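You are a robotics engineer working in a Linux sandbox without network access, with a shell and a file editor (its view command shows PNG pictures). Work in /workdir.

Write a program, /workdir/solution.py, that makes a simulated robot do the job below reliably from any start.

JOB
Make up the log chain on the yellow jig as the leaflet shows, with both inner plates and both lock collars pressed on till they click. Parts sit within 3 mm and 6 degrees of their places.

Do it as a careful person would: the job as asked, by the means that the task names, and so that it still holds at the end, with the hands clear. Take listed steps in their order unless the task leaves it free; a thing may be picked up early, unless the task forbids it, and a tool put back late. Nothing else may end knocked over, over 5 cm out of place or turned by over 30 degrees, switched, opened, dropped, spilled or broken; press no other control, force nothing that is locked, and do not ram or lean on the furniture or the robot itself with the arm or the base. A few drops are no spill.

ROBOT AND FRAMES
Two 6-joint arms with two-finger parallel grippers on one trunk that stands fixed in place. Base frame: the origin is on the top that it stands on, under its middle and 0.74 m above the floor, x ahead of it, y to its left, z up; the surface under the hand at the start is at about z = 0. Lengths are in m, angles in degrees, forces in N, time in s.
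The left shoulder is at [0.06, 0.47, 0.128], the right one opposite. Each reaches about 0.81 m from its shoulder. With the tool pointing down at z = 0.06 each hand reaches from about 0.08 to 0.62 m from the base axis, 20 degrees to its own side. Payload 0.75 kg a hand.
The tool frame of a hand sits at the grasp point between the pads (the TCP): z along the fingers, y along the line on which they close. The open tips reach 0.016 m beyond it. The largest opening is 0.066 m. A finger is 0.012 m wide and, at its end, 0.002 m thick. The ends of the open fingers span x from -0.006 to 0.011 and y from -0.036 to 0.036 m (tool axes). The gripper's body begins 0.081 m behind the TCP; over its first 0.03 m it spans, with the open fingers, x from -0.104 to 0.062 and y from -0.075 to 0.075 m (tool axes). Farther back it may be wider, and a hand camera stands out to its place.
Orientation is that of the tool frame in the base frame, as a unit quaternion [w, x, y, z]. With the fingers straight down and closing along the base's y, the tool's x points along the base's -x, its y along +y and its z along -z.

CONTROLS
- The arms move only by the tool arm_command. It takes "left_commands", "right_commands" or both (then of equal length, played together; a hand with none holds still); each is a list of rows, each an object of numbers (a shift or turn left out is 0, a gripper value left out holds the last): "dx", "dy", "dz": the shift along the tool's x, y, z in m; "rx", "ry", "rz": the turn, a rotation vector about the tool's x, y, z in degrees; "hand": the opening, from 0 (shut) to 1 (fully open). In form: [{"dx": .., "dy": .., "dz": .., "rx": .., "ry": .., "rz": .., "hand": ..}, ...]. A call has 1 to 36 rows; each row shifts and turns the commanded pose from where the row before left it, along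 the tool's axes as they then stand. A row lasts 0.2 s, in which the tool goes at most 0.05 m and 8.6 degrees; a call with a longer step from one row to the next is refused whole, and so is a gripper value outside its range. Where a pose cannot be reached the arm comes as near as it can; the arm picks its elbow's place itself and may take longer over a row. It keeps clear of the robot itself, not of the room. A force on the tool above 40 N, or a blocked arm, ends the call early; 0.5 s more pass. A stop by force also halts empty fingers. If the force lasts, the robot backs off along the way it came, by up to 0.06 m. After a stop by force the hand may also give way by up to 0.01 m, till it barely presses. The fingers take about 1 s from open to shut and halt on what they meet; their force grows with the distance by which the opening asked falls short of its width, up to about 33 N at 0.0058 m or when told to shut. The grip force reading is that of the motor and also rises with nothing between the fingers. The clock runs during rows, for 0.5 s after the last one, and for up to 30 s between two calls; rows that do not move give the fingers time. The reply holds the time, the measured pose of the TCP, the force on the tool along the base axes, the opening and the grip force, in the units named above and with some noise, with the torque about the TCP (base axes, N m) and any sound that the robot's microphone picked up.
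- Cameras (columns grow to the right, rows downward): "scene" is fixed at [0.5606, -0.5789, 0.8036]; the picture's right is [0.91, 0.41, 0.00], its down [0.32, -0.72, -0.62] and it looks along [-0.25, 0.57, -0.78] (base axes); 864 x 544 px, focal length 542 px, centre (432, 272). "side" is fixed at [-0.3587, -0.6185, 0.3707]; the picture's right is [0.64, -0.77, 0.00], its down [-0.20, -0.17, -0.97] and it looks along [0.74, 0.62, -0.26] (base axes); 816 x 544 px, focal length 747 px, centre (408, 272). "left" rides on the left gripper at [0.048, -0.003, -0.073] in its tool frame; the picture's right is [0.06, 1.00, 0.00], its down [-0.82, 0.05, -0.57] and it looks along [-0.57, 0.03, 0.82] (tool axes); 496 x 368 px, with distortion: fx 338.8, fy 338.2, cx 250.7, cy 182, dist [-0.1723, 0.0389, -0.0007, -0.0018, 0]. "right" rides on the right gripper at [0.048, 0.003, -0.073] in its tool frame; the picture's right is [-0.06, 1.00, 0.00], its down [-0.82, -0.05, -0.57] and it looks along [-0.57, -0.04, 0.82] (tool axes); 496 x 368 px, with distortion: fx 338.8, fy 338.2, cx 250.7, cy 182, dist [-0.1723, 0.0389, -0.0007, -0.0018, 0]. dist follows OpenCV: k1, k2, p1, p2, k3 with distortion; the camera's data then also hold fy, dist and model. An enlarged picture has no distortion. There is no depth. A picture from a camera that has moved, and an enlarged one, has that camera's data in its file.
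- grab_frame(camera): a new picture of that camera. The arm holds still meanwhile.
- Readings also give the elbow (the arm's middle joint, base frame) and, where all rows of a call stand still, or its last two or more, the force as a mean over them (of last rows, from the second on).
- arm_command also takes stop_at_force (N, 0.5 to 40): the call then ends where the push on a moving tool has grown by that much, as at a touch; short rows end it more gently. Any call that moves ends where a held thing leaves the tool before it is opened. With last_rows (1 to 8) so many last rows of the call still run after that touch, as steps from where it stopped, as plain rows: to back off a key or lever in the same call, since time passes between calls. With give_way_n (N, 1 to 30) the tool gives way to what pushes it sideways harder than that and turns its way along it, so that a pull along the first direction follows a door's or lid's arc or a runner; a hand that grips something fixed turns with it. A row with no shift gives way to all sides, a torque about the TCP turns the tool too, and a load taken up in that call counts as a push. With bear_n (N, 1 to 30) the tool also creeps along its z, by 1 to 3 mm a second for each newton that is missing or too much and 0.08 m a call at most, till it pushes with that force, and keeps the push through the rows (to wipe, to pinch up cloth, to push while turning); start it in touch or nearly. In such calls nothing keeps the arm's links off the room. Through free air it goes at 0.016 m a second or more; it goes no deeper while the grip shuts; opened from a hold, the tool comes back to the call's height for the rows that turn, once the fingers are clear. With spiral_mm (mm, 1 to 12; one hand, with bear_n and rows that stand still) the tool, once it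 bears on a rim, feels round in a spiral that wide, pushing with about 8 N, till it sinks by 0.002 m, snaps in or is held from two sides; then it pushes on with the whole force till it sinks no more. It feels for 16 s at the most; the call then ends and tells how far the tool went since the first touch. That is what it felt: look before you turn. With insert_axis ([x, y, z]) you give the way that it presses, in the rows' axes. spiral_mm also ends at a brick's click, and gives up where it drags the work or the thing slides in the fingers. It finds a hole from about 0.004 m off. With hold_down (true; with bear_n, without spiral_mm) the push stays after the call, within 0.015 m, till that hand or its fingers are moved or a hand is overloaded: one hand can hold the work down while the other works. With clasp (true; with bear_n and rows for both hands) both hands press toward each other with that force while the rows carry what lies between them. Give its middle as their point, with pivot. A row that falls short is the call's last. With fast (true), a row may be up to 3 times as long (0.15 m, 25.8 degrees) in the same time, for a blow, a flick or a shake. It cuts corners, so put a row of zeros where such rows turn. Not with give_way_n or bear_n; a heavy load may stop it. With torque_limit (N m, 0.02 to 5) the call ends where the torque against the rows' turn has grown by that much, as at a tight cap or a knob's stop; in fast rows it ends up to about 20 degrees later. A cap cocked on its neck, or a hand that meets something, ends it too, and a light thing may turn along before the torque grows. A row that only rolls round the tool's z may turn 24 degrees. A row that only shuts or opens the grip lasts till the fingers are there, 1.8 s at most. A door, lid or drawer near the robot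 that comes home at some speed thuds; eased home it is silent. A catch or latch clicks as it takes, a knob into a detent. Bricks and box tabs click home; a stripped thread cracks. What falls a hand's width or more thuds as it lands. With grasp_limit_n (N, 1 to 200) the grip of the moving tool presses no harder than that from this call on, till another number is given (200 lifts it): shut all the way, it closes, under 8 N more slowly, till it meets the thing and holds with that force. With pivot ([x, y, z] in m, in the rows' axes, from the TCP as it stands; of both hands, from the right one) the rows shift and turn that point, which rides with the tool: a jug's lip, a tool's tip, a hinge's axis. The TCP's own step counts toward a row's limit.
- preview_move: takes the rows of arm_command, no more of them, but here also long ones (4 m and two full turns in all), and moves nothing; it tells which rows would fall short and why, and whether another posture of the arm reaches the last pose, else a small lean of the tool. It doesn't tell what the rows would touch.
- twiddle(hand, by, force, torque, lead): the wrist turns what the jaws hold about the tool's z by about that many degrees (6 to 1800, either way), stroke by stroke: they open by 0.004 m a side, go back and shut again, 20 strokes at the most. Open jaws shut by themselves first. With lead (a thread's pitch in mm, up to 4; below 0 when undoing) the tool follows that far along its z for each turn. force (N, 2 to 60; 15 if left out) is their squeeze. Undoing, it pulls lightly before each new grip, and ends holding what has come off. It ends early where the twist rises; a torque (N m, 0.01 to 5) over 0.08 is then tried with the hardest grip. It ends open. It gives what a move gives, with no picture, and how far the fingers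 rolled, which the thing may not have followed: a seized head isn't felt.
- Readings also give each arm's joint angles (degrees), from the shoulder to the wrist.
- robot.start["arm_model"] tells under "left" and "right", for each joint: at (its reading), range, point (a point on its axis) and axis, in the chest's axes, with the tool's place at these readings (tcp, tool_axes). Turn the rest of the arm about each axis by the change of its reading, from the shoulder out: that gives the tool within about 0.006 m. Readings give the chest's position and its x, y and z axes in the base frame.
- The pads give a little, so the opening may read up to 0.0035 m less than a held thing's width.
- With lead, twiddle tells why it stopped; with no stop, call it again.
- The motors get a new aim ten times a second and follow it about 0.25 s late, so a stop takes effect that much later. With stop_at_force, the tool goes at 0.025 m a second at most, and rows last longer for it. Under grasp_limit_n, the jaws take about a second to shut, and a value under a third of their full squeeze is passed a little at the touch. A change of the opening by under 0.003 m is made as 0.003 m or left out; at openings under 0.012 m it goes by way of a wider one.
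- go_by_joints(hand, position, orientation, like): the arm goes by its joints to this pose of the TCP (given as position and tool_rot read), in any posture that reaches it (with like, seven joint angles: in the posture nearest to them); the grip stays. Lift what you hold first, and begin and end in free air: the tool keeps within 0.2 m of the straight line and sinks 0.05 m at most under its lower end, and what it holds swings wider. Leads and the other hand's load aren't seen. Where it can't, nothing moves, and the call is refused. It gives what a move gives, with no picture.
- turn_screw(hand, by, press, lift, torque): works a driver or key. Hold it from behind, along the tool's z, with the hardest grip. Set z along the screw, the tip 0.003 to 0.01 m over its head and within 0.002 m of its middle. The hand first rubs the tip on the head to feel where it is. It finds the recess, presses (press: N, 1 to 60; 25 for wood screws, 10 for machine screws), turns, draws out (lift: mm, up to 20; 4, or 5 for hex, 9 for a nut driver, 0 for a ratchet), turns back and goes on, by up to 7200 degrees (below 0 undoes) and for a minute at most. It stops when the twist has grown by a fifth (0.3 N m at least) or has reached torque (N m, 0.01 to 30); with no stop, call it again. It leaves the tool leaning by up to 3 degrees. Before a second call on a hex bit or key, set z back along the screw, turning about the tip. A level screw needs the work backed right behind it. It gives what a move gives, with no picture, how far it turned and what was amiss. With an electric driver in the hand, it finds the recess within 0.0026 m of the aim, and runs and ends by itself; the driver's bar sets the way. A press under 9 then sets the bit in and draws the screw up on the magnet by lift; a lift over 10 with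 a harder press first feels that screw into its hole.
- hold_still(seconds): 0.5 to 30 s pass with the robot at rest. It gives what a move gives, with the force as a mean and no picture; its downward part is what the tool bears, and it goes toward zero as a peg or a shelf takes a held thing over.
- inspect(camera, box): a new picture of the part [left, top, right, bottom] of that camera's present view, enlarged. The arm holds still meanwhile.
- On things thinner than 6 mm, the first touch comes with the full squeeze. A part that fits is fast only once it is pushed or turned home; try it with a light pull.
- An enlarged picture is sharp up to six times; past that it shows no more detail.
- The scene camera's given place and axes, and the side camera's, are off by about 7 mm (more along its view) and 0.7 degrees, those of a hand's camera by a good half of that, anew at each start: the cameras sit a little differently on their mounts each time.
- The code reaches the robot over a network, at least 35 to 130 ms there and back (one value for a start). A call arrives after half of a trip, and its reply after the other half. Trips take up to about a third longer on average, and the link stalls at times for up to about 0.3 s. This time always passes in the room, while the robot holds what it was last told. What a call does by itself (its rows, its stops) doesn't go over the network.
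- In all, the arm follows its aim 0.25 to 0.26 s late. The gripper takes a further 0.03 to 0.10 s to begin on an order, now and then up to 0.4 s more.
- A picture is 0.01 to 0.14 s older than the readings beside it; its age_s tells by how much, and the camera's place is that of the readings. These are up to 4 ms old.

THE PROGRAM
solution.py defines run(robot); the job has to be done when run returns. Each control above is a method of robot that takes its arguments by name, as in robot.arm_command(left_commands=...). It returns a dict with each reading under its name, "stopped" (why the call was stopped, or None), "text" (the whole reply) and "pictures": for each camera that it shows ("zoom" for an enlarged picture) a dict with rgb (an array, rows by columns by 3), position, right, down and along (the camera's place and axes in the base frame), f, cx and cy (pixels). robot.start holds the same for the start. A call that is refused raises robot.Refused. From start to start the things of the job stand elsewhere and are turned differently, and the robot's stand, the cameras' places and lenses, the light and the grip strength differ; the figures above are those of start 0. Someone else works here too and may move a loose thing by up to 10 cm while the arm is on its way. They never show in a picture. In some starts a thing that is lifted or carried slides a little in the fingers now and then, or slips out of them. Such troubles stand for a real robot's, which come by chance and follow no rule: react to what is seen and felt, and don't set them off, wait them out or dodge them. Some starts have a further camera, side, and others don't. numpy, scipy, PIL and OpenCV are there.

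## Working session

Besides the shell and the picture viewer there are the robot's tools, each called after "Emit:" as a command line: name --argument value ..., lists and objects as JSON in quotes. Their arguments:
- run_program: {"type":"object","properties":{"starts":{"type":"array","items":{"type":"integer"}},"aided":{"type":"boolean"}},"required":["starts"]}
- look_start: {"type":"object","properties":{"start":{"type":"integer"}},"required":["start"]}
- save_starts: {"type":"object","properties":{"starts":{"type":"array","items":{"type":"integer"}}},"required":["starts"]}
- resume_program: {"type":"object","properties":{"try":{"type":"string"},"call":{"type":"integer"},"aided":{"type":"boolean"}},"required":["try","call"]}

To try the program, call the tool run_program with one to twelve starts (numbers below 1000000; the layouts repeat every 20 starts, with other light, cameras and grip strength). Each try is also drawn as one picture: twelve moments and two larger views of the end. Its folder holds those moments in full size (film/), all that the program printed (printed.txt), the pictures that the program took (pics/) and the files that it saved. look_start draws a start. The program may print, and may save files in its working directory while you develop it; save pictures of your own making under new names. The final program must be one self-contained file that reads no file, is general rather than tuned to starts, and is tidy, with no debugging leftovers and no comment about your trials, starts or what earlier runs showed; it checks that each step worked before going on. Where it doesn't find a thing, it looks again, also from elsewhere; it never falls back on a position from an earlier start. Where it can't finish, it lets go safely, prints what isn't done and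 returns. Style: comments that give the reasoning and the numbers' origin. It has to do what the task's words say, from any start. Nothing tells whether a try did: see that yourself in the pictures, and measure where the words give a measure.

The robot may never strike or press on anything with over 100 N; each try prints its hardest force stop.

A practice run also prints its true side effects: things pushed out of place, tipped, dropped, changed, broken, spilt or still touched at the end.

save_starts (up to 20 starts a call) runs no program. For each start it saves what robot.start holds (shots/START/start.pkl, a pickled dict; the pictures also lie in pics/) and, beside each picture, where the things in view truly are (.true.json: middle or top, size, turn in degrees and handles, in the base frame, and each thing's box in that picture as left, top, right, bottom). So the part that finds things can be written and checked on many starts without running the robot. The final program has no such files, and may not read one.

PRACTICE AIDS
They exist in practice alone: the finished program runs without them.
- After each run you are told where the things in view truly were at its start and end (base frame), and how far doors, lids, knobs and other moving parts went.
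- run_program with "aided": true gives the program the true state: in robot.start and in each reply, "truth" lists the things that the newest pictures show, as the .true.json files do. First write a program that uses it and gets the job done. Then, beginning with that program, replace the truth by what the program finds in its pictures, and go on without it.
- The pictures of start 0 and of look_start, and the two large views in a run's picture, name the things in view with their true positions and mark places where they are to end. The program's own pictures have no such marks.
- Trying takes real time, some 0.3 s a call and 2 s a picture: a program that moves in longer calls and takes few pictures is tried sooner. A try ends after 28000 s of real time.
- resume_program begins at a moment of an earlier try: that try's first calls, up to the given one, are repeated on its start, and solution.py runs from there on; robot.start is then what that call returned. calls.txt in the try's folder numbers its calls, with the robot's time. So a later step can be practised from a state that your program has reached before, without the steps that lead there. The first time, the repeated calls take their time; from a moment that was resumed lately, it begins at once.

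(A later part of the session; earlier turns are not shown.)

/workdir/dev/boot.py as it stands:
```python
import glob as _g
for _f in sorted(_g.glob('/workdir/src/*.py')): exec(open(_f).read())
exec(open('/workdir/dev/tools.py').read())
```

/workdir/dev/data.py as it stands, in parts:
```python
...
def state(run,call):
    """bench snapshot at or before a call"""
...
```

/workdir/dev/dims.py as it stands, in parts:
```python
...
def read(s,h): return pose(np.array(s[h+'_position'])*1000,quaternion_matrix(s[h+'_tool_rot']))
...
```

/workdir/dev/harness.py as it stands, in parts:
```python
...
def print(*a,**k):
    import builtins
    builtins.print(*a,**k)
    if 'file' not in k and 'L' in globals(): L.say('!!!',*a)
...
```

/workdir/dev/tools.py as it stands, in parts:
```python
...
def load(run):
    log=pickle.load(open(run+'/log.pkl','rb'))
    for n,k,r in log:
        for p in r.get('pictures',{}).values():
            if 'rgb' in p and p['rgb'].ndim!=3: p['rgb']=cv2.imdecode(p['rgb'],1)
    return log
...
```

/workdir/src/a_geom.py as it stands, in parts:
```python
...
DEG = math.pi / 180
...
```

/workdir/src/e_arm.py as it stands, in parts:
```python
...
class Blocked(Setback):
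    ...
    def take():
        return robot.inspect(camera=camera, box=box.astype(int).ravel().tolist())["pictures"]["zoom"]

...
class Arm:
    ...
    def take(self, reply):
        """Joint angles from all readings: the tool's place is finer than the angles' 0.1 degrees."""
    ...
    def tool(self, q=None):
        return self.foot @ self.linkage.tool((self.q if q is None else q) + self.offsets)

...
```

Emit:
run_program --starts '[122,123,124,125,126,127,128,129,130,131,132,133]'

```text
start 122: the program ran to its end; ended at 945 s after 630 calls; force stops 0; side effects: none; picture: runs/027_start122/film.png
truly, at the start (base frame, m): pin link middle [0.322, 0.211, 0.029], turned -139.0 degrees; bush link middle [0.44, 0.246, 0.017], turned -68.0 degrees; chain roller middle [0.425, 0.039, 0.013], turned -135.0 degrees; chain roller middle [0.25, 0.093, 0.013], turned 94.0 degrees; brass shim middle [0.184, -0.054, 0.001], turned 144.0 degrees; bush link middle [0.194, 0.267, 0.017], turned 63.0 degrees; chain roller middle [0.429, -0.167, 0.013], turned -98.0 degrees; chain roller middle [0.183, 0.073, 0.013], turned 6.0 degrees; brass shim middle [0.131, -0.014, 0.001], turned 23.0 degrees; spur plate middle [0.474, -0.257, 0.014], turned -76.0 degrees; inner plate middle [0.179, -0.258, 0.002], turned -71.0 degrees; lock collar middle [0.479, -0.059, 0.006], turned -63.0 degrees; inner plate middle [0.264, -0.265, 0.014], turned -88.0 degrees; lock collar middle [0.491, -0.142, 0.006], turned 61.0 degrees; sanding arbor middle [0.305, -0.43, 0.061], turned -90.0 degrees; leaflet middle [0.632, -0.004, 0.133], turned -89.0 degrees
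truly, at the end (base frame, m): pin link middle [0.354, -0.026, 0.041], turned 90.0 degrees; bush link middle [0.354, 0.04, 0.033], turned 89.0 degrees; chain roller middle [0.353, 0.008, 0.033], turned -136.0 degrees; chain roller middle [0.355, -0.059, 0.033], turned -43.0 degrees; brass shim middle [0.354, -0.059, 0.052], turned 126.0 degrees; bush link middle [0.355, -0.091, 0.033], turned -90.0 degrees; chain roller middle [0.355, -0.125, 0.033], turned -85.0 degrees; chain roller middle [0.355, 0.074, 0.033], turned 32.0 degrees; brass shim middle [0.354, 0.008, 0.052], turned -106.0 degrees; spur plate middle [0.366, -0.026, 0.055], turned -90.0 degrees; inner plate middle [0.354, 0.04, 0.049], turned 89.0 degrees; lock collar middle [0.354, 0.007, 0.063], turned -67.0 degrees; inner plate middle [0.355, -0.091, 0.049], turned -90.0 degrees; lock collar middle [0.354, -0.059, 0.063], turned 104.0 degrees; pilot drill middle [0.305, -0.49, 0.059], turned 90.0 degrees; sanding arbor middle [0.305, -0.43, 0.061], turned -90.0 degrees
bush link: it isn't between the fingers
The chain is made up; both inner plates and both collars have clicked.
real 2098 cpu 129

start 123: the program ran to its end; ended at 979 s after 715 calls; force stops 0; side effects: none; picture: runs/027_start123/film.png
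truly, at the start (base frame, m): pin link middle [0.047, 0.238, 0.029], turned -172.0 degrees; bush link middle [0.12, -0.032, 0.017], turned 76.0 degrees; chain roller middle [0.437, 0.312, 0.013], turned 41.0 degrees; chain roller middle [0.204, 0.278, 0.013], turned 24.0 degrees; brass shim middle [0.45, 0.389, 0.001], turned -158.0 degrees; bush link middle [0.354, 0.301, 0.017], turned -110.0 degrees; chain roller middle [0.382, 0.169, 0.013], turned -161.0 degrees; chain roller middle [0.226, 0.032, 0.013], turned -130.0 degrees; brass shim middle [0.067, 0.167, 0.001], turned 137.0 degrees; spur plate middle [0.427, -0.183, 0.013], turned -89.0 degrees; inner plate middle [0.199, -0.095, 0.009], turned -89.0 degrees; lock collar middle [0.405, -0.008, 0.006], turned 98.0 degrees; inner plate middle [0.28, -0.2, 0.013], turned -91.0 degrees; lock collar middle [0.345, -0.093, 0.006], turned 173.0 degrees; sanding arbor middle [0.255, -0.33, 0.061], turned -90.0 degrees; leaflet middle [0.596, 0.082, 0.133], turned -91.0 degrees
truly, at the end (base frame, m): pin link middle [0.305, 0.075, 0.041], turned 90.0 degrees; bush link middle [0.305, 0.009, 0.033], turned -89.0 degrees; chain roller middle [0.304, 0.174, 0.033], turned 12.0 degrees; chain roller middle [0.304, 0.042, 0.033], turned 23.0 degrees; brass shim middle [0.304, 0.041, 0.052], turned 157.0 degrees; bush link middle [0.305, 0.141, 0.033], turned -90.0 degrees; chain roller middle [0.304, 0.108, 0.033], turned -175.0 degrees; chain roller middle [0.305, -0.025, 0.033], turned -143.0 degrees; spur plate middle [0.317, 0.074, 0.055], turned -90.0 degrees; inner plate middle [0.305, 0.141, 0.049], turned 90.0 degrees; lock collar middle [0.305, 0.108, 0.063], turned -81.0 degrees; inner plate middle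 [0.305, 0.009, 0.049], turned -89.0 degrees; lock collar middle [0.305, 0.042, 0.063], turned 172.0 degrees; pilot drill middle [0.255, -0.39, 0.059], turned 90.0 degrees; thumb screw middle [0.255, -0.44, 0.034], turned 90.0 degrees; brass washer middle [0.385, -0.425, 0.014], turned 90.0 degrees
inner plate: stopped in row 6 (right hand): the held thing left the tool; the commanded pose is now the measured one
The chain is made up; both inner plates and both collars have clicked.
real 2152 cpu 136

start 124: the program ran to its end; ended at 958 s after 607 calls; force stops 0; side effects: none; picture: runs/027_start124/film.png
truly, at the start (base frame, m): pin link middle [0.199, 0.285, 0.029], turned 97.0 degrees; bush link middle [0.185, 0.049, 0.017], turned 45.0 degrees; chain roller middle [0.065, 0.207, 0.013], turned -54.0 degrees; chain roller middle [0.103, -0.135, 0.013], turned -178.0 degrees; brass shim middle [0.397, 0.021, 0.008], turned -71.0 degrees; bush link middle [0.281, 0.235, 0.017], turned 65.0 degrees; chain roller middle [0.404, 0.257, 0.013], turned 58.0 degrees; chain roller middle [0.052, -0.11, 0.013], turned -67.0 degrees; brass shim middle [0.348, 0.194, 0.001], turned 69.0 degrees; spur plate middle [0.412, -0.215, 0.014], turned -105.0 degrees; inner plate middle [0.239, -0.213, 0.014], turned -101.0 degrees; lock collar middle [0.399, 0.187, 0.006], turned 100.0 degrees; inner plate middle [0.3, -0.204, 0.014], turned -95.0 degrees; lock collar middle [0.48, -0.265, 0.006], turned 17.0 degrees; leaflet middle [0.574, 0.014, 0.133], turned -92.0 degrees; sanding arbor middle [0.255, -0.38, 0.061], turned -90.0 degrees
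truly, at the end (base frame, m): pin link middle [0.305, 0.025, 0.041], turned 90.0 degrees; bush link middle [0.305, -0.041, 0.033], turned 90.0 degrees; chain roller middle [0.305, 0.057, 0.033], turned -156.0 degrees; chain roller middle [0.305, -0.074, 0.033], turned 170.0 degrees; brass shim middle [0.305, -0.008, 0.052], turned 20.0 degrees; bush link middle [0.305, 0.091, 0.033], turned 90.0 degrees; chain roller middle [0.304, 0.124, 0.033], turned 29.0 degrees; chain roller middle [0.305, -0.008, 0.033], turned -91.0 degrees; brass shim middle [0.305, 0.058, 0.052], turned 49.0 degrees; spur plate middle [0.317, 0.025, 0.055], turned -91.0 degrees; inner plate middle [0.305, -0.041, 0.049], turned -90.0 degrees; lock collar middle [0.305, 0.058, 0.063], turned 84.0 degrees; inner plate middle [0.305, 0.091, 0.049], turned -90.0 degrees; lock collar middle [0.305, -0.008, 0.063], turned 122.0 degrees; pilot drill middle [0.255, -0.44, 0.059], turned 90.0 degrees; thumb screw middle [0.255, -0.49, 0.034], turned 90.0 degrees
The chain is made up; both inner plates and both collars have clicked.
real 2068 cpu 124

start 125: the program ran to its end; ended at 905 s after 614 calls; force stops 0; side effects: none; picture: runs/027_start125/film.png
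truly, at the start (base frame, m): pin link middle [0.253, 0.281, 0.029], turned -174.0 degrees; bush link middle [0.481, 0.243, 0.017], turned 103.0 degrees; chain roller middle [0.295, 0.391, 0.013], turned -120.0 degrees; chain roller middle [0.35, 0.269, 0.013], turned -109.0 degrees; brass shim middle [0.498, 0.02, 0.001], turned 87.0 degrees; bush link middle [0.397, 0.391, 0.017], turned 29.0 degrees; chain roller middle [0.132, 0.028, 0.013], turned -104.0 degrees; chain roller middle [0.24, 0.049, 0.013], turned -146.0 degrees; brass shim middle [0.309, 0.059, 0.007], turned 144.0 degrees; spur plate middle [0.479, -0.169, 0.014], turned -98.0 degrees; inner plate middle [0.3, -0.201, 0.013], turned -89.0 degrees; lock collar middle [0.435, 0.013, 0.006], turned 74.0 degrees; inner plate middle [0.255, -0.055, 0.002], turned -97.0 degrees; lock collar middle [0.386, -0.24, 0.006], turned -25.0 degrees; sanding arbor middle [0.305, -0.33, 0.061], turned -90.0 degrees; leaflet middle [0.648, 0.051, 0.133], turned -90.0 degrees
truly, at the end (base frame, m): pin link middle [0.355, 0.075, 0.041], turned -90.0 degrees; bush link middle [0.355, 0.009, 0.033], turned 90.0 degrees; chain roller middle [0.355, 0.174, 0.033], turned -151.0 degrees; chain roller middle [0.354, 0.107, 0.033], turned -123.0 degrees; brass shim middle [0.354, 0.041, 0.052], turned 91.0 degrees; bush link middle [0.355, 0.141, 0.033], turned 90.0 degrees; chain roller middle [0.354, -0.024, 0.033], turned 4.0 degrees; chain roller middle [0.355, 0.041, 0.033], turned -131.0 degrees; brass shim middle [0.354, 0.108, 0.052], turned 84.0 degrees; spur plate middle [0.367, 0.074, 0.055], turned -90.0 degrees; inner plate middle [0.355, 0.009, 0.049], turned 90.0 degrees; lock collar middle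 [0.355, 0.108, 0.063], turned 89.0 degrees; inner plate middle [0.355, 0.141, 0.049], turned 90.0 degrees; lock collar middle [0.354, 0.042, 0.063], turned 153.0 degrees; pilot drill middle [0.305, -0.39, 0.059], turned 90.0 degrees; thumb screw middle [0.305, -0.44, 0.034], turned 90.0 degrees
The chain is made up; both inner plates and both collars have clicked.
real 2032 cpu 130

start 126: the program ran to its end; ended at 1321 s after 911 calls; force stops 0; side effects: none; picture: runs/027_start126/film.png
truly, at the start (base frame, m): pin link middle [0.104, 0.093, 0.029], turned -28.0 degrees; bush link middle [0.339, 0.241, 0.017], turned -53.0 degrees; chain roller middle [0.14, -0.079, 0.013], turned -173.0 degrees; chain roller middle [0.204, 0.104, 0.013], turned 71.0 degrees; brass shim middle [0.256, -0.056, 0.001], turned 138.0 degrees; bush link middle [0.112, 0.264, 0.017], turned 175.0 degrees; chain roller middle [0.201, -0.045, 0.013], turned 158.0 degrees; chain roller middle [0.101, -0.135, 0.013], turned -173.0 degrees; brass shim middle [0.138, 0.201, 0.001], turned -44.0 degrees; spur plate middle [0.388, -0.202, 0.014], turned -89.0 degrees; inner plate middle [0.217, -0.256, 0.012], turned -118.0 degrees; lock collar middle [0.379, 0.159, 0.006], turned -137.0 degrees; inner plate middle [0.323, -0.209, 0.014], turned -92.0 degrees; lock collar middle [0.466, -0.281, 0.006], turned -86.0 degrees; leaflet middle [0.571, 0.031, 0.133], turned -96.0 degrees; sanding arbor middle [0.255, -0.38, 0.061], turned -90.0 degrees
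truly, at the end (base frame, m): pin link middle [0.305, 0.026, 0.041], turned 89.0 degrees; bush link middle [0.305, 0.092, 0.033], turned -90.0 degrees; chain roller middle [0.304, -0.008, 0.033], turned 146.0 degrees; chain roller middle [0.305, 0.058, 0.033], turned 73.0 degrees; brass shim middle [0.305, -0.007, 0.052], turned 14.0 degrees; bush link middle [0.305, -0.04, 0.033], turned -89.0 degrees; chain roller middle [0.305, -0.074, 0.033], turned 159.0 degrees; chain roller middle [0.305, 0.125, 0.033], turned -122.0 degrees; brass shim middle [0.305, 0.058, 0.052], turned -99.0 degrees; spur plate middle [0.317, 0.026, 0.055], turned -91.0 degrees; inner plate middle [0.305, 0.092, 0.049], turned 90.0 degrees; lock collar middle [0.305, 0.059, 0.063], turned -152.0 degrees; inner plate middle [0.305, -0.04, 0.049], turned -89.0 degrees; lock collar middle [0.304, -0.007, 0.063], turned -25.0 degrees; pilot drill middle [0.255, -0.44, 0.059], turned 90.0 degrees; thumb screw middle [0.255, -0.49, 0.034], turned 90.0 degrees
bush link: stopped in row 6 (left hand): the held thing left the tool; the commanded pose is now the measured one
bush link: stopped in row 6 (left hand): the held thing left the tool; the commanded pose is now the measured one
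inner plate: stopped in row 8 (right hand): the held thing left the tool; the commanded pose is now the measured one
inner plate: stopped in row 6 (right hand): the held thing left the tool; the commanded pose is now the measured one
shim: it isn't in its place
The chain is made up; both inner plates and both collars have clicked.
real 2646 cpu 227

start 127: the program ran to its end; ended at 893 s after 642 calls; force stops 0; side effects: none; picture: runs/027_start127/film.png
truly, at the start (base frame, m): pin link middle [0.187, 0.218, 0.029], turned -5.0 degrees; bush link middle [0.208, 0.32, 0.017], turned 3.0 degrees; chain roller middle [0.301, 0.36, 0.013], turned 135.0 degrees; chain roller middle [0.163, 0.035, 0.013], turned 176.0 degrees; brass shim middle [0.13, 0.111, 0.001], turned 9.0 degrees; bush link middle [0.059, 0.317, 0.017], turned -117.0 degrees; chain roller middle [0.098, -0.111, 0.013], turned 6.0 degrees; chain roller middle [0.091, -0.166, 0.013], turned -51.0 degrees; brass shim middle [0.192, 0.119, 0.001], turned 127.0 degrees; spur plate middle [0.332, -0.21, 0.014], turned -90.0 degrees; inner plate middle [0.173, -0.214, 0.014], turned -94.0 degrees; lock collar middle [0.333, -0.039, 0.006], turned 99.0 degrees; inner plate middle [0.237, -0.211, 0.014], turned -77.0 degrees; lock collar middle [0.317, -0.29, 0.006], turned 175.0 degrees; leaflet middle [0.516, 0.118, 0.133], turned -89.0 degrees; sanding arbor middle [0.205, -0.38, 0.061], turned -90.0 degrees
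truly, at the end (base frame, m): pin link middle [0.254, 0.025, 0.041], turned 90.0 degrees; bush link middle [0.255, -0.041, 0.033], turned 91.0 degrees; chain roller middle [0.254, 0.124, 0.033], turned 104.0 degrees; chain roller middle [0.254, 0.059, 0.033], turned 150.0 degrees; brass shim middle [0.254, -0.009, 0.052], turned 91.0 degrees; bush link middle [0.254, 0.091, 0.033], turned -90.0 degrees; chain roller middle [0.254, -0.009, 0.033], turned 112.0 degrees; chain roller middle [0.255, -0.075, 0.033], turned -4.0 degrees; brass shim middle [0.254, 0.057, 0.052], turned 81.0 degrees; spur plate middle [0.267, 0.025, 0.055], turned -90.0 degrees; inner plate middle [0.255, -0.041, 0.049], turned -90.0 degrees; lock collar middle [0.254, 0.058, 0.063], turned 112.0 degrees; inner plate middle [0.254, 0.091, 0.049], turned 90.0 degrees; lock collar middle [0.255, -0.008, 0.063], turned -155.0 degrees; brass washer middle [0.335, -0.475, 0.014], turned 90.0 degrees; pilot drill middle [0.205, -0.44, 0.059], turned 90.0 degrees
The chain is made up; both inner plates and both collars have clicked.
real 2066 cpu 108

start 128: the program ran to its end; ended at 983 s after 599 calls; force stops 0; side effects: none; picture: runs/027_start128/film.png
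truly, at the start (base frame, m): pin link middle [0.24, 0.134, 0.029], turned -87.0 degrees; bush link middle [0.18, 0.239, 0.017], turned -1.0 degrees; chain roller middle [0.174, 0.314, 0.013], turned 74.0 degrees; chain roller middle [0.178, 0.011, 0.013], turned -85.0 degrees; brass shim middle [0.4, 0.204, 0.001], turned -30.0 degrees; bush link middle [0.466, 0.311, 0.017], turned 122.0 degrees; chain roller middle [0.434, -0.024, 0.013], turned -76.0 degrees; chain roller middle [0.286, 0.002, 0.013], turned -91.0 degrees; brass shim middle [0.372, 0.279, 0.001], turned 115.0 degrees; spur plate middle [0.447, -0.215, 0.014], turned -93.0 degrees; inner plate middle [0.232, -0.134, 0.002], turned -114.0 degrees; lock collar middle [0.485, -0.062, 0.006], turned -10.0 degrees; inner plate middle [0.355, -0.21, 0.014], turned -90.0 degrees; lock collar middle [0.373, -0.124, 0.006], turned 175.0 degrees; sanding arbor middle [0.305, -0.38, 0.061], turned -90.0 degrees; pilot drill middle [0.305, -0.44, 0.059], turned 90.0 degrees
truly, at the end (base frame, m): pin link middle [0.354, 0.025, 0.041], turned -90.0 degrees; bush link middle [0.354, 0.091, 0.033], turned 90.0 degrees; chain roller middle [0.354, 0.058, 0.033], turned -24.0 degrees; brass shim middle [0.354, -0.008, 0.052], turned -38.0 degrees; bush link middle [0.355, -0.041, 0.033], turned -89.0 degrees; chain roller middle [0.355, -0.074, 0.033], turned 45.0 degrees; chain roller middle [0.354, 0.124, 0.033], turned -72.0 degrees; brass shim middle [0.354, 0.058, 0.052], turned 82.0 degrees; spur plate middle [0.367, 0.025, 0.055], turned -90.0 degrees; inner plate middle [0.355, -0.041, 0.049], turned -89.0 degrees; lock collar middle [0.354, 0.058, 0.063], turned 0.0 degrees; inner plate middle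 [0.354, 0.091, 0.049], turned -91.0 degrees; lock collar middle [0.354, -0.008, 0.063], turned 157.0 degrees; pilot drill middle [0.305, -0.44, 0.059], turned 90.0 degrees; thumb screw middle [0.305, -0.49, 0.034], turned 90.0 degrees; sanding arbor middle [0.305, -0.38, 0.061], turned -90.0 degrees
bush link: stopped in row 23 (left hand): the held thing left the tool; the commanded pose is now the measured one
inner plate: stopped in row 5 (right hand): the held thing left the tool; the commanded pose is now the measured one
The chain is made up; both inner plates and both collars have clicked.
real 2057 cpu 141

start 129: the program ran to its end; ended at 1172 s after 656 calls; force stops 0; side effects: none; picture: runs/027_start129/film.png
truly, at the start (base frame, m): pin link middle [0.532, 0.335, 0.029], turned 83.0 degrees; bush link middle [0.174, 0.314, 0.017], turned -70.0 degrees; chain roller middle [0.182, -0.034, 0.013], turned 25.0 degrees; chain roller middle [0.256, -0.071, 0.013], turned -149.0 degrees; brass shim middle [0.168, 0.128, 0.001], turned 40.0 degrees; bush link middle [0.446, 0.299, 0.017], turned 103.0 degrees; chain roller middle [0.499, -0.082, 0.013], turned -86.0 degrees; chain roller middle [0.461, -0.008, 0.013], turned 5.0 degrees; brass shim middle [0.233, 0.053, 0.001], turned -102.0 degrees; spur plate middle [0.439, -0.202, 0.014], turned -90.0 degrees; inner plate middle [0.257, -0.211, 0.014], turned -73.0 degrees; lock collar middle [0.505, -0.018, 0.006], turned 72.0 degrees; inner plate middle [0.333, -0.213, 0.014], turned -81.0 degrees; lock collar middle [0.429, -0.066, 0.006], turned 37.0 degrees; sanding arbor middle [0.305, -0.38, 0.061], turned -90.0 degrees; wide washer middle [0.435, -0.4, 0.014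], turned 90.0 degrees
truly, at the end (base frame, m): pin link middle [0.355, 0.024, 0.041], turned 90.0 degrees; bush link middle [0.355, -0.041, 0.033], turned -90.0 degrees; chain roller middle [0.354, -0.009, 0.033], turned -15.0 degrees; chain roller middle [0.355, -0.075, 0.033], turned -147.0 degrees; brass shim middle [0.355, -0.009, 0.052], turned 57.0 degrees; bush link middle [0.355, 0.09, 0.033], turned 89.0 degrees; chain roller middle [0.354, 0.057, 0.033], turned -69.0 degrees; chain roller middle [0.355, 0.123, 0.033], turned -130.0 degrees; brass shim middle [0.354, 0.057, 0.052], turned -101.0 degrees; spur plate middle [0.367, 0.025, 0.055], turned -90.0 degrees; inner plate middle [0.355, -0.041, 0.049], turned -89.0 degrees; lock collar middle [0.354, 0.057, 0.063], turned 87.0 degrees; inner plate middle [0.355, 0.09, 0.049], turned -91.0 degrees; lock collar middle [0.355, -0.009, 0.063], turned 37.0 degrees; pilot drill middle [0.305, -0.44, 0.059], turned 90.0 degrees; thumb screw middle [0.305, -0.49, 0.034], turned 90.0 degrees
inner plate: it isn't where it was
The chain is made up; both inner plates and both collars have clicked.
real 2270 cpu 185

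start 130: the program ran to its end; ended at 988 s after 658 calls; force stops 0; side effects: none; picture: runs/027_start130/film.png
truly, at the start (base frame, m): pin link middle [0.241, 0.283, 0.029], turned 4.0 degrees; bush link middle [0.14, 0.116, 0.017], turned 11.0 degrees; chain roller middle [0.216, 0.2, 0.013], turned 56.0 degrees; chain roller middle [0.389, 0.162, 0.013], turned -109.0 degrees; brass shim middle [0.544, 0.224, 0.001], turned 59.0 degrees; bush link middle [0.309, 0.189, 0.017], turned 43.0 degrees; chain roller middle [0.179, 0.032, 0.013], turned -167.0 degrees; chain roller middle [0.402, -0.124, 0.013], turned 171.0 degrees; brass shim middle [0.384, -0.074, 0.012], turned 40.0 degrees; spur plate middle [0.43, -0.261, 0.014], turned -102.0 degrees; inner plate middle [0.166, -0.27, 0.002], turned -71.0 degrees; lock collar middle [0.391, -0.076, 0.006], turned 116.0 degrees; inner plate middle [0.193, -0.147, 0.002], turned -119.0 degrees; lock collar middle [0.376, -0.176, 0.006], turned -49.0 degrees; leaflet middle [0.589, -0.025, 0.133], turned -90.0 degrees; sanding arbor middle [0.255, -0.43, 0.061], turned -90.0 degrees
truly, at the end (base frame, m): pin link middle [0.305, -0.025, 0.041], turned 90.0 degrees; bush link middle [0.305, -0.091, 0.033], turned -90.0 degrees; chain roller middle [0.304, 0.074, 0.033], turned 56.0 degrees; chain roller middle [0.305, 0.008, 0.033], turned -109.0 degrees; brass shim middle [0.305, -0.059, 0.052], turned 156.0 degrees; bush link middle [0.305, 0.041, 0.033], turned 90.0 degrees; chain roller middle [0.306, -0.125, 0.033], turned -123.0 degrees; chain roller middle [0.305, -0.059, 0.033], turned -156.0 degrees; brass shim middle [0.305, 0.007, 0.052], turned -57.0 degrees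; spur plate middle [0.317, -0.025, 0.055], turned -90.0 degrees; inner plate middle [0.305, 0.041, 0.049], turned 91.0 degrees; lock collar middle [0.305, -0.058, 0.063], turned 127.0 degrees; inner plate middle [0.305, -0.091, 0.049], turned -90.0 degrees; lock collar middle [0.305, 0.008, 0.063], turned -111.0 degrees; pilot drill middle [0.255, -0.49, 0.059], turned 90.0 degrees; sanding arbor middle [0.255, -0.43, 0.061], turned -90.0 degrees
roller: it isn't between the fingers
shim: the fingers closed to 0 mm
The chain is made up; both inner plates and both collars have clicked.
real 2131 cpu 149

start 131: the program ran to its end; ended at 1027 s after 658 calls; force stops 0; side effects: none; picture: runs/027_start131/film.png
truly, at the start (base frame, m): pin link middle [0.226, 0.222, 0.029], turned 80.0 degrees; bush link middle [0.377, 0.358, 0.017], turned 64.0 degrees; chain roller middle [0.251, 0.134, 0.013], turned 80.0 degrees; chain roller middle [0.142, 0.256, 0.013], turned 31.0 degrees; brass shim middle [0.475, 0.132, 0.01], turned -14.0 degrees; bush link middle [0.457, 0.22, 0.017], turned 19.0 degrees; chain roller middle [0.42, 0.021, 0.013], turned -55.0 degrees; chain roller middle [0.246, 0.015, 0.013], turned -169.0 degrees; brass shim middle [0.352, 0.233, 0.001], turned 137.0 degrees; spur plate middle [0.447, -0.187, 0.013], turned -90.0 degrees; inner plate middle [0.216, -0.199, 0.002], turned -73.0 degrees; lock collar middle [0.506, -0.115, 0.006], turned 150.0 degrees; inner plate middle [0.369, -0.202, 0.014], turned -90.0 degrees; lock collar middle [0.394, -0.324, 0.006], turned -22.0 degrees; sanding arbor middle [0.305, -0.38, 0.061], turned -90.0 degrees; leaflet middle [0.642, 0.029, 0.133], turned -89.0 degrees
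truly, at the end (base frame, m): pin link middle [0.355, 0.025, 0.041], turned 90.0 degrees; bush link middle [0.355, 0.091, 0.033], turned 90.0 degrees; chain roller middle [0.354, 0.124, 0.033], turned 97.0 degrees; chain roller middle [0.354, 0.058, 0.033], turned 48.0 degrees; brass shim middle [0.354, -0.008, 0.052], turned 55.0 degrees; bush link middle [0.355, -0.041, 0.033], turned -89.0 degrees; chain roller middle [0.354, -0.008, 0.033], turned -66.0 degrees; chain roller middle [0.355, -0.075, 0.033], turned 177.0 degrees; brass shim middle [0.355, 0.057, 0.052], turned 123.0 degrees; spur plate middle [0.367, 0.025, 0.055], turned -90.0 degrees; inner plate middle [0.355, 0.091, 0.049], turned -90.0 degrees; lock collar middle [0.355, 0.058, 0.063], turned 166.0 degrees; inner plate middle [0.355, -0.041, 0.049], turned -89.0 degrees; lock collar middle [0.355, -0.008, 0.063], turned 151.0 degrees; pilot drill middle [0.305, -0.44, 0.059], turned 90.0 degrees; thumb screw middle [0.305, -0.49, 0.034], turned 90.0 degrees
The chain is made up; both inner plates and both collars have clicked.
real 2185 cpu 149

start 132: the program ran to its end; ended at 979 s after 651 calls; force stops 0; side effects: none; picture: runs/027_start132/film.png
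truly, at the start (base frame, m): pin link middle [0.223, 0.229, 0.029], turned -8.0 degrees; bush link middle [0.214, -0.024, 0.017], turned 152.0 degrees; chain roller middle [0.404, 0.419, 0.013], turned 45.0 degrees; chain roller middle [0.288, 0.118, 0.013], turned -140.0 degrees; brass shim middle [0.415, 0.26, 0.001], turned 70.0 degrees; bush link middle [0.514, 0.397, 0.017], turned 63.0 degrees; chain roller middle [0.157, -0.199, 0.013], turned -111.0 degrees; chain roller middle [0.432, 0.166, 0.013], turned 176.0 degrees; brass shim middle [0.431, 0.109, 0.001], turned 126.0 degrees; spur plate middle [0.432, -0.159, 0.014], turned -96.0 degrees; inner plate middle [0.304, -0.138, 0.012], turned -90.0 degrees; lock collar middle [0.489, 0.259, 0.006], turned 122.0 degrees; inner plate middle [0.355, -0.16, 0.014], turned -90.0 degrees; lock collar middle [0.434, -0.04, 0.006], turned -19.0 degrees; sanding arbor middle [0.305, -0.33, 0.061], turned -90.0 degrees; pilot drill middle [0.305, -0.39, 0.059], turned 90.0 degrees
truly, at the end (base frame, m): pin link middle [0.354, 0.076, 0.041], turned 90.0 degrees; bush link middle [0.355, 0.009, 0.033], turned -89.0 degrees; chain roller middle [0.354, 0.043, 0.033], turned 18.0 degrees; chain roller middle [0.354, 0.109, 0.033], turned -122.0 degrees; brass shim middle [0.354, 0.109, 0.052], turned 55.0 degrees; bush link middle [0.355, 0.141, 0.033], turned 90.0 degrees; chain roller middle [0.356, -0.023, 0.033], turned -37.0 degrees; chain roller middle [0.355, 0.175, 0.033], turned 175.0 degrees; brass shim middle [0.354, 0.043, 0.052], turned 64.0 degrees; spur plate middle [0.366, 0.076, 0.055], turned -90.0 degrees; inner plate middle [0.355, 0.141, 0.049], turned -90.0 degrees; lock collar middle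 [0.354, 0.043, 0.063], turned 77.0 degrees; inner plate middle [0.355, 0.009, 0.049], turned -89.0 degrees; lock collar middle [0.355, 0.109, 0.063], turned 41.0 degrees; pilot drill middle [0.305, -0.39, 0.059], turned 90.0 degrees; thumb screw middle [0.305, -0.44, 0.034], turned 90.0 degrees
The chain is made up; both inner plates and both collars have clicked.
real 2124 cpu 121

start 133: the program ran to its end; ended at 1113 s after 797 calls; force stops 0; side effects: none; picture: runs/027_start133/film.png
truly, at the start (base frame, m): pin link middle [0.436, 0.324, 0.029], turned 63.0 degrees; bush link middle [0.248, 0.152, 0.017], turned 95.0 degrees; chain roller middle [0.159, 0.082, 0.013], turned 86.0 degrees; chain roller middle [0.212, 0.02, 0.013], turned -59.0 degrees; brass shim middle [0.379, 0.221, 0.001], turned -40.0 degrees; bush link middle [0.125, 0.27, 0.017], turned -88.0 degrees; chain roller middle [0.13, -0.204, 0.013], turned 142.0 degrees; chain roller middle [0.208, -0.068, 0.013], turned -96.0 degrees; brass shim middle [0.272, -0.078, 0.001], turned -81.0 degrees; spur plate middle [0.454, -0.205, 0.014], turned -87.0 degrees; inner plate middle [0.247, -0.233, 0.013], turned -95.0 degrees; lock collar middle [0.421, 0.003, 0.006], turned -17.0 degrees; inner plate middle [0.386, -0.209, 0.014], turned -96.0 degrees; lock collar middle [0.445, -0.06, 0.006], turned 145.0 degrees; sanding arbor middle [0.305, -0.38, 0.061], turned -90.0 degrees; pilot drill middle [0.305, -0.44, 0.059], turned 90.0 degrees
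truly, at the end (base frame, m): pin link middle [0.355, 0.024, 0.041], turned 89.0 degrees; bush link middle [0.355, 0.091, 0.033], turned 90.0 degrees; chain roller middle [0.355, 0.123, 0.033], turned 90.0 degrees; chain roller middle [0.355, -0.074, 0.033], turned -70.0 degrees; brass shim middle [0.355, 0.058, 0.052], turned -69.0 degrees; bush link middle [0.354, -0.041, 0.033], turned 90.0 degrees; chain roller middle [0.355, 0.057, 0.033], turned -51.0 degrees; chain roller middle [0.354, -0.008, 0.033], turned -110.0 degrees; brass shim middle [0.354, -0.009, 0.052], turned -84.0 degrees; spur plate middle [0.366, 0.024, 0.055], turned -91.0 degrees; inner plate middle [0.355, 0.091, 0.049], turned -90.0 degrees; lock collar middle [0.355, 0.057, 0.063], turned 180.0 degrees; inner plate middle [0.354, -0.041, 0.049], turned -90.0 degrees; lock collar middle [0.354, -0.009, 0.063], turned 159.0 degrees; pilot drill middle [0.305, -0.44, 0.059], turned 90.0 degrees; thumb screw middle [0.305, -0.49, 0.034], turned 90.0 degrees
spur plate: it can't be held over its place
spur plate: it can't be held over its place
The chain is made up; both inner plates and both collars have clicked.
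real 2717 cpu 113
```

```bash
cd /workdir; cp -r src old/src_027; awk '/advance spur/{f=1} /advance lock/{f=0} f' runs/027_start133/trace.txt | cut -c1-170 | grep -v "chain\|in hand" | head -90; grep -B3 -A14 "!!! inner" runs/027_start129/trace.txt | cut -c1-200 | head -40
```

```text
544 700s === advance spur plate 1
544 700s grip 2.20 right [ 441. -204.   15.] lean 10 partlean 0 gap 65.60 tips 9.80 q [ 30.  40.  78.  10.  60. 114.] cpu 0.03
549 707s  close [('spur p', 0.81, 440.7, -202.8, 14.0, 0)]
549 707s grip 2.18 right [ 441. -203.   14.] lean 10 partlean 0 gap 65.60 tips 9.00 q [ 30.  40.  78.   9.  60. 114.] cpu 0.03
552 714s  settle 0.17
554 714s  last look [0.37 0.13 0.89]
555 717s  lower short 0.36 miss 0.52 F [1.1 1.5 1.4]
556 718s  gap 0 -> 55.20 32.6
560 720s placing (np.float64(1.33), array([353.,  27.,  53.]))
562 726s  settle 1.96
565 726s  sight off [-0.11 -2.4  22.59 -0.45 -2.39 21.87]
569 738s  settle 1.66
572 738s  sight off [-0.95 -1.28 16.03 -0.97 -1.28 16.35]
576 751s  settle 3.98
579 751s  sight off [-2.99 -2.01 15.47 -2.98 -2.01 16.27]
583 763s  settle 3.31
586 763s  sight off [-1.73 -2.55 15.43 -1.86 -2.55 16.36]
590 776s  settle 3.48
594 776s  sight off [-3.12 -1.67 15.46 -2.81 -1.66 16.04]
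598 788s  settle 3.05
602 788s  sight off [-1.92 -2.38 15.81 -2.18 -2.38 16.07]
602 788s !!! spur plate: it can't be held over its place
603 790s === advance spur plate 1
603 790s placing (np.float64(1.29), array([353.,  26.,  53.]))
605 794s  settle 4.70
608 794s  sight off [-3.79 -3.49 16.02 -3.82 -3.49 16.  ]
612 806s  settle 3.78
615 806s  sight off [-3.16 -2.52 15.22 -3.21 -2.52 16.04]
619 819s  settle 4.23
622 819s  sight off [-3.96 -2.27 15.18 -3.74 -2.27 15.55]
626 831s  settle 4.74
629 831s  sight off [-3.75 -2.89 15.14 -3.32 -2.88 15.82]
633 844s  settle 5.18
637 844s  sight off [-3.23 -3.98 15.87 -3.8  -3.98 16.06]
641 856s  settle 4.18
645 856s  sight off [-2.54 -3.47 15.48 -2.63 -3.46 16.42]
645 856s !!! spur plate: it can't be held over its place
646 859s === advance spur plate 1
646 859s placing (np.float64(1.46), array([353.,  27.,  53.]))
646 859s spot [263.   3.  16.] 9 cpu 0.17
650 875s  settle 0.72
653 879s  lower short 0.88 miss 1.12 F [-1.4  2.3  8.6]
654 880s  gap 62.60 -> 61.60 0.1
655 882s === advance spur plate 1
655 882s grip 0.42 left [277.  -1.   2.] lean 0 partlean 0 gap 65.60 tips 0.00 q [-68.  52.  58.   3.  70.  15.] cpu 0.02
659 890s  close [('spur p', 0.83, 276.0, -0.5, 2.0, 0)]
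659 890s grip 0.42 left [276.  -1.   2.] lean 0 partlean 0 gap 65.60 tips -0.00 q [-68.  52.  58.   3.  70.  15.] cpu 0.01
662 898s  settle 0.76
663 898s  last look [0.1  0.24 0.71]
666 901s  lower short 0.79 miss 0.97 F [ 0.4  0.5 10.1]
667 903s  gap 0 -> 55.20 33.0
669 905s placing (np.float64(0.36), array([353.,  27.,  53.]))
671 914s  settle 2.30
673 914s  sight off [ 1.44 -0.53 20.66  1.44 -0.53 20.92]
675 920s  settle 0.02
677 920s  sight off [-0.16  0.19 19.94 -0.04  0.19 19.98]
679 923s  lower short 0.41 miss 0.06 F [ 2.  -1.3  0.9]
680 925s  lower short -0.42 miss 0.23 F [ 1.9 -3.2  6. ]
681 926s  gap 62.60 -> 62.40 0.0
686 929s  verify 0.79 [ 0.04 -0.49 -0.  ] [-0.    0.    0.08]
373 657s === advance inner plate 1
373 657s grip 2.04 left [188. 323.  10.] lean 24 partlean 20 gap 41.60 tips 0.00 q [-72.   8. 132.  24.  58. -16.] cpu 0.02
376 663s  close []
376 663s !!! inner plate: it isn't where it was
376 663s === advance inner plate 1
438 808s  close [('inner ', 0.71, 343.7, -208.1, 14.0, 0)]
438 808s found [(array([ 344., -208.,   14.]), 0, 1.71)]
438 808s grip 3.53 right [ 344. -208.   14.] lean 0 partlean 0 gap 41.60 tips 9.00 q [ 43.  26. 101.   2.  53. -53.] cpu 0.10
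440 812s  close [('inner ', 0.63, 343.9, -208.1, 14.0, 0)]
440 812s grip 3.53 right [ 344. -208.   14.] lean 0 partlean 0 gap 41.60 tips 9.00 q [ 43.  26. 101.   2.  53. -53.] cpu 0.10
444 823s  settle 1.46
445 823s  last look [-0.11 -0.03 -0.11]
446 825s  lower short 0.23 miss 0.47 F [0.  0.7 2.4]
447 826s  gap 0 -> 31.20 29.9
449 828s  in hand 0.83 [ 3.72  0.04 10.  ] [ -0.04   0.41 -57.29] gap 31.20
449 828s placing None
449 828s spot [289. -16.  16.] 0 cpu 0.26
452 836s  settle 0.51
```

View /workdir/runs/027_start128/film.png

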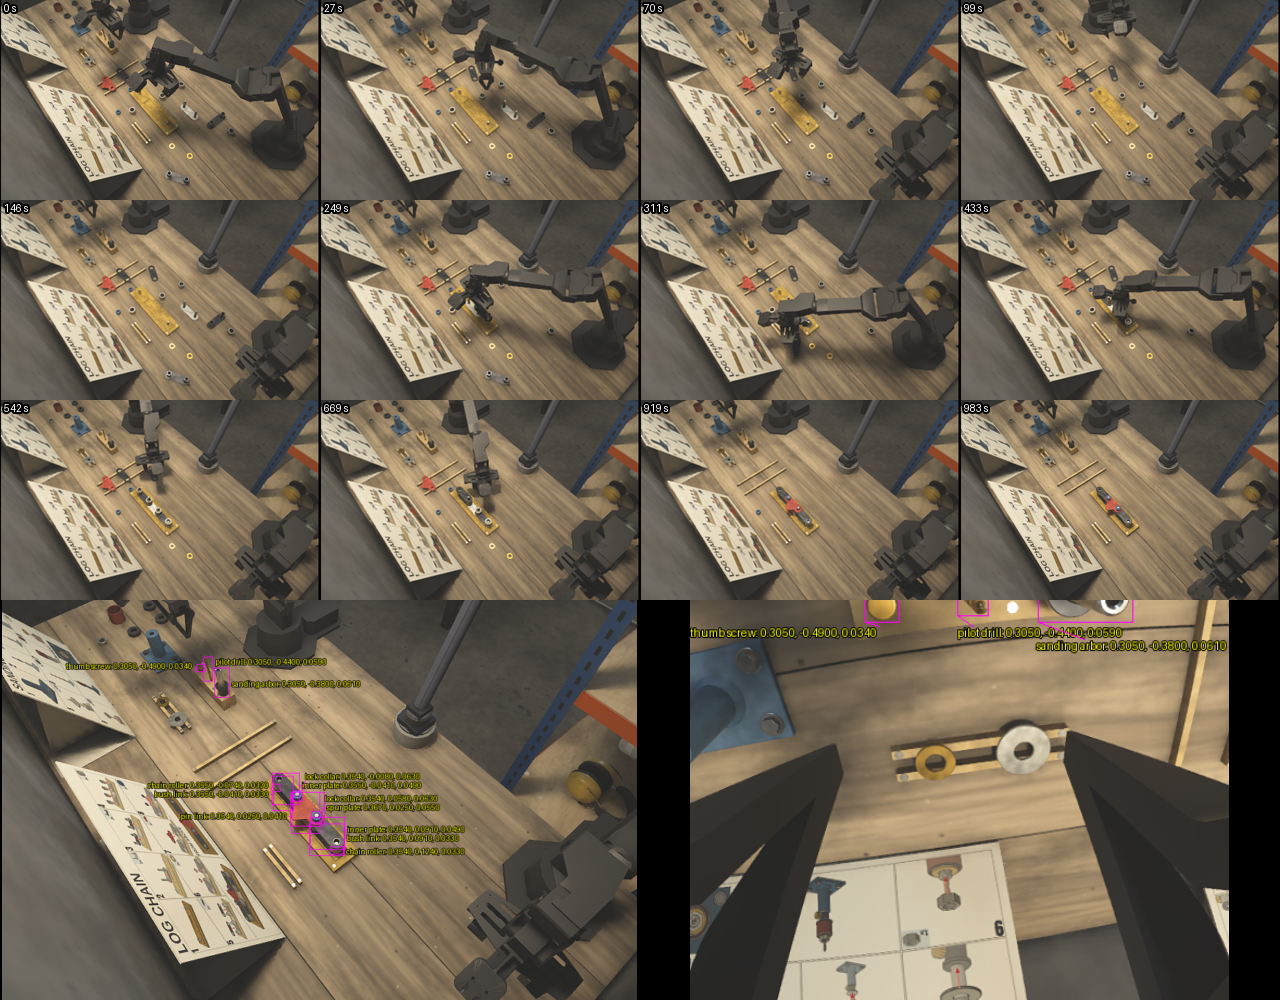

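```bash
cd /workdir && cat > tmp/t_133.py <<'EOF'
exec(open('/workdir/dev/boot.py').read());exec(open('dev/data.py').read())
run='runs/027_start133';log=load(run);B=state(run,603);a=B.arms[1]
print('aim',a.aim/DEG,'bias',a.bias/DEG,'drag',a.drag/DEG)
for i in range(560,622):
    n,k,r=log[i]
    if n=='inspect': continue
    a.take(r);print(i,n,len(k.get('right_commands',[])),a.q/DEG,a.tool()[:3,3],a.force,r['right_wrist_torque'],[l for l in r['text'].splitlines() if 'right_' not in l and 'left_' not in l and 'chest' not in l and 'clock' not in l][:2])
EOF
OPENBLAS_NUM_THREADS=1 python3 tmp/t_133.py | cut -c1-260
```

```text
aim [ 55.6   55.66  34.03   4.51  83.83 148.69] bias [-0.32  2.   -2.   -0.03  1.87  0.21] drag [-0.25  0.48  0.35  0.08 -0.15 -0.35]
561 arm_command 14 [ 55.66  54.1   37.48   4.56  81.29 148.04] [365.62  17.72 104.71] [ 0.1 -0.4  1.3] [-0.02, 0.04, 0.09] ["right joints allow a turn about the tool's z of: [20.0, -320.0]"]
562 arm_command 8 [ 55.94  54.53  39.83   4.37  78.51 148.44] [364.28  19.35  88.22] [1.  1.  0.7] [-0.13, 0.02, -0.07] ["right joints allow a turn about the tool's z of: [20.0, -320.0]"]
566 arm_command 12 [ 56.06  56.47  37.29   4.31  80.81 148.46] [363.42  20.2   81.99] [-0.4 -1.1  0.7] [-0.06, -0.01, -0.07] ["right joints allow a turn about the tool's z of: [20.0, -320.0]"]
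567 arm_command 12 [ 56.    56.41  37.22   4.76  80.31 148.37] [363.84  22.39  83.32] [0.9 1.2 0.3] [-0.04, 0.07, -0.06] ["right joints allow a turn about the tool's z of: [20.0, -320.0]"]
568 arm_command 12 [ 55.9   56.26  37.63   4.58  79.95 148.06] [365.08  21.33  82.59] [0.8 2.1 0.2] [-0.09, -0.02, -0.04] ["right joints allow a turn about the tool's z of: [20.0, -320.0]"]
569 arm_command 12 [ 55.95  56.13  37.94   4.6   80.02 148.36] [363.87  20.6   82.19] [1. 3. 0.] [-0.1, 0.0, -0.03] ["right joints allow a turn about the tool's z of: [20.0, -320.0]"]
573 arm_command 12 [ 55.94  56.13  38.12   4.57  80.   148.36] [363.66  20.    81.17] [0.4 0.4 0.4] [-0.03, -0.01, -0.05] ["right joints allow a turn about the tool's z of: [20.0, -320.0]"]
574 arm_command 12 [ 56.02  55.99  37.93   4.39  80.43 148.47] [363.05  19.53  83.33] [0.  0.9 0.6] [-0.1, -0.02, -0.07] ["right joints allow a turn about the tool's z of: [20.0, -320.0]"]
575 arm_command 12 [ 55.89  56.    38.54   4.78  79.44 148.14] [363.79  20.45  80.41] [2.4 2.9 2.3] [-0.08, -0.02, -0.06] ["right joints allow a turn about the tool's z of: [20.0, -320.0]"]
576 arm_command 12 [ 56.05  56.    38.23   4.58  80.33 148.44] [361.85  19.43  81.72] [-0.2  1.9  6.3] [-0.15, 0.05, -0.07] ["right joints allow a turn about the tool's z of: [20.0, -320.0]"]
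580 arm_command 12 [ 55.91  56.13  38.24   4.56  79.83 148.34] [364.06  19.92  80.57] [1.8 3.9 4.1] [-0.12, 0.02, -0.05] ["right joints allow a turn about the tool's z of: [20.0, -320.0]"]
581 arm_command 12 [ 55.89  56.21  38.1    4.68  80.02 148.27] [363.74  19.89  80.45] [2.  4.1 3.1] [-0.07, 0.01, -0.07] ["right joints allow a turn about the tool's z of: [20.0, -320.0]"]
582 arm_command 12 [ 55.95  55.94  38.5    4.46  79.78 148.12] [363.63  19.37  80.97] [0.1 2.7 2.9] [-0.11, 0.04, -0.08] ["right joints allow a turn about the tool's z of: [20.0, -320.0]"]
583 arm_command 12 [ 56.01  55.95  38.33   4.37  80.22 148.46] [362.82  18.8   81.62] [2.3 3.7 6.7] [-0.1, 0.05, 0.01] ["right joints allow a turn about the tool's z of: [20.0, -320.0]"]
587 arm_command 12 [ 55.87  55.68  38.92   5.    79.53 147.86] [362.52  19.5   81.48] [2.7 4.7 8.6] [-0.17, 0.11, -0.03] ["right joints allow a turn about the tool's z of: [20.0, -320.0]"]
588 arm_command 12 [ 56.09  55.73  38.71   4.46  79.99 148.54] [361.61  19.    81.74] [-3.  -3.5  5.5] [0.03, 0.0, -0.08] ["right joints allow a turn about the tool's z of: [20.0, -320.0]"]
589 arm_command 12 [ 55.93  55.98  38.62   4.56  79.44 148.34] [363.87  20.01  80.06] [1.7 5.1 5.9] [-0.14, 0.03, -0.08] ["right joints allow a turn about the tool's z of: [20.0, -320.0]"]
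590 arm_command 12 [ 55.97  55.86  38.48   4.79  80.11 148.17] [361.93  19.3   81.82] [ 1.9  4.3 10.3] [-0.11, 0.11, -0.06] ["right joints allow a turn about the tool's z of: [20.0, -320.0]"]
595 arm_command 12 [ 56.02  55.8   38.63   4.26  79.93 148.46] [363.05  18.62  81.51] [0.7 3.3 8.6] [-0.12, 0.11, -0.03] ["right joints allow a turn about the tool's z of: [20.0, -320.0]"]
596 arm_command 12 [ 55.74  55.72  39.12   4.97  79.   148.26] [364.33  19.59  80.14] [2.  4.5 5. ] [-0.14, 0.03, -0.03] ["right joints allow a turn about the tool's z of: [20.0, -320.0]"]
597 arm_command 12 [ 55.82  55.89  38.48   4.67  80.2  148.25] [363.34  17.97  81.4 ] [0.5 2.5 8.9] [-0.13, 0.1, -0.02] ["right joints allow a turn about the tool's z of: [20.0, -320.0]"]
598 arm_command 12 [ 55.92  55.71  38.85   4.58  79.75 148.27] [362.99  18.54  81.34] [0.4 2.2 8.6] [-0.16, 0.1, -0.01] ["right joints allow a turn about the tool's z of: [20.0, -320.0]"]
603 arm_command 4 [ 55.9   55.65  38.61   4.49  81.63 148.46] [360.15  13.78  82.41] [-1.  -1.  -2.8] [0.02, -0.01, 0.08] ["right joints allow a turn about the tool's z of: [20.0, -320.0]"]
604 arm_command 3 [ 55.92  54.89  39.21   4.14  80.13 148.44] [363.03  15.99  87.2 ] [ 3.9  6.4 -1.6] [-0.02, -0.02, 0.01] ["right joints allow a turn about the tool's z of: [20.0, -320.0]"]
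605 arm_command 8 [ 56.13  54.53  41.03   4.28  78.12 148.25] [361.06  17.51  81.51] [1.5 3.1 2.7] [-0.19, -0.01, -0.07] ["right joints allow a turn about the tool's z of: [20.0, -320.0]"]
609 arm_command 12 [ 55.99  55.55  39.11   4.26  79.84 147.95] [362.55  17.35  81.27] [1.6 3.  4.1] [-0.05, 0.04, -0.08] ["right joints allow a turn about the tool's z of: [20.0, -320.0]"]
610 arm_command 12 [ 55.97  55.83  38.66   4.78  80.14 148.47] [361.54  18.64  81.14] [1.7 2.  8.7] [-0.16, 0.06, -0.05] ["right joints allow a turn about the tool's z of: [20.0, -320.0]"]
611 arm_command 12 [ 55.95  55.81  38.68   4.48  79.98 147.93] [362.83  18.37  81.13] [ 1.5  3.8 10. ] [-0.13, 0.11, -0.04] ["right joints allow a turn about the tool's z of: [20.0, -320.0]"]
612 arm_command 12 [ 56.11  55.88  38.52   4.27  80.14 148.35] [362.02  18.83  81.18] [ 2.   3.1 10.5] [-0.14, 0.13, -0.1] ["right joints allow a turn about the tool's z of: [20.0, -320.0]"]
616 arm_command 12 [ 55.8   56.    38.32   4.55  80.31 147.82] [363.96  17.74  81.11] [ 1.7  3.3 11.5] [-0.12, 0.08, -0.01] ["right joints allow a turn about the tool's z of: [20.0, -320.0]"]
617 arm_command 12 [ 55.83  55.94  38.46   4.69  80.06 148.25] [363.48  18.52  81.14] [ 1.7  3.5 10.8] [-0.13, 0.14, -0.02] ["right joints allow a turn about the tool's z of: [20.0, -320.0]"]
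618 arm_command 12 [ 56.11  56.04  38.24   4.05  80.31 148.35] [362.82  18.74  81.1 ] [0.5 1.6 9.6] [-0.17, 0.07, -0.04] ["right joints allow a turn about the tool's z of: [20.0, -320.0]"]
619 arm_command 12 [ 56.03  55.81  38.73   4.69  79.84 147.76] [361.76  19.42  81.04] [-3.2 -4.4  5.8] [-0.06, -0.02, -0.14] ["right joints allow a turn about the tool's z of: [20.0, -320.0]"]
```

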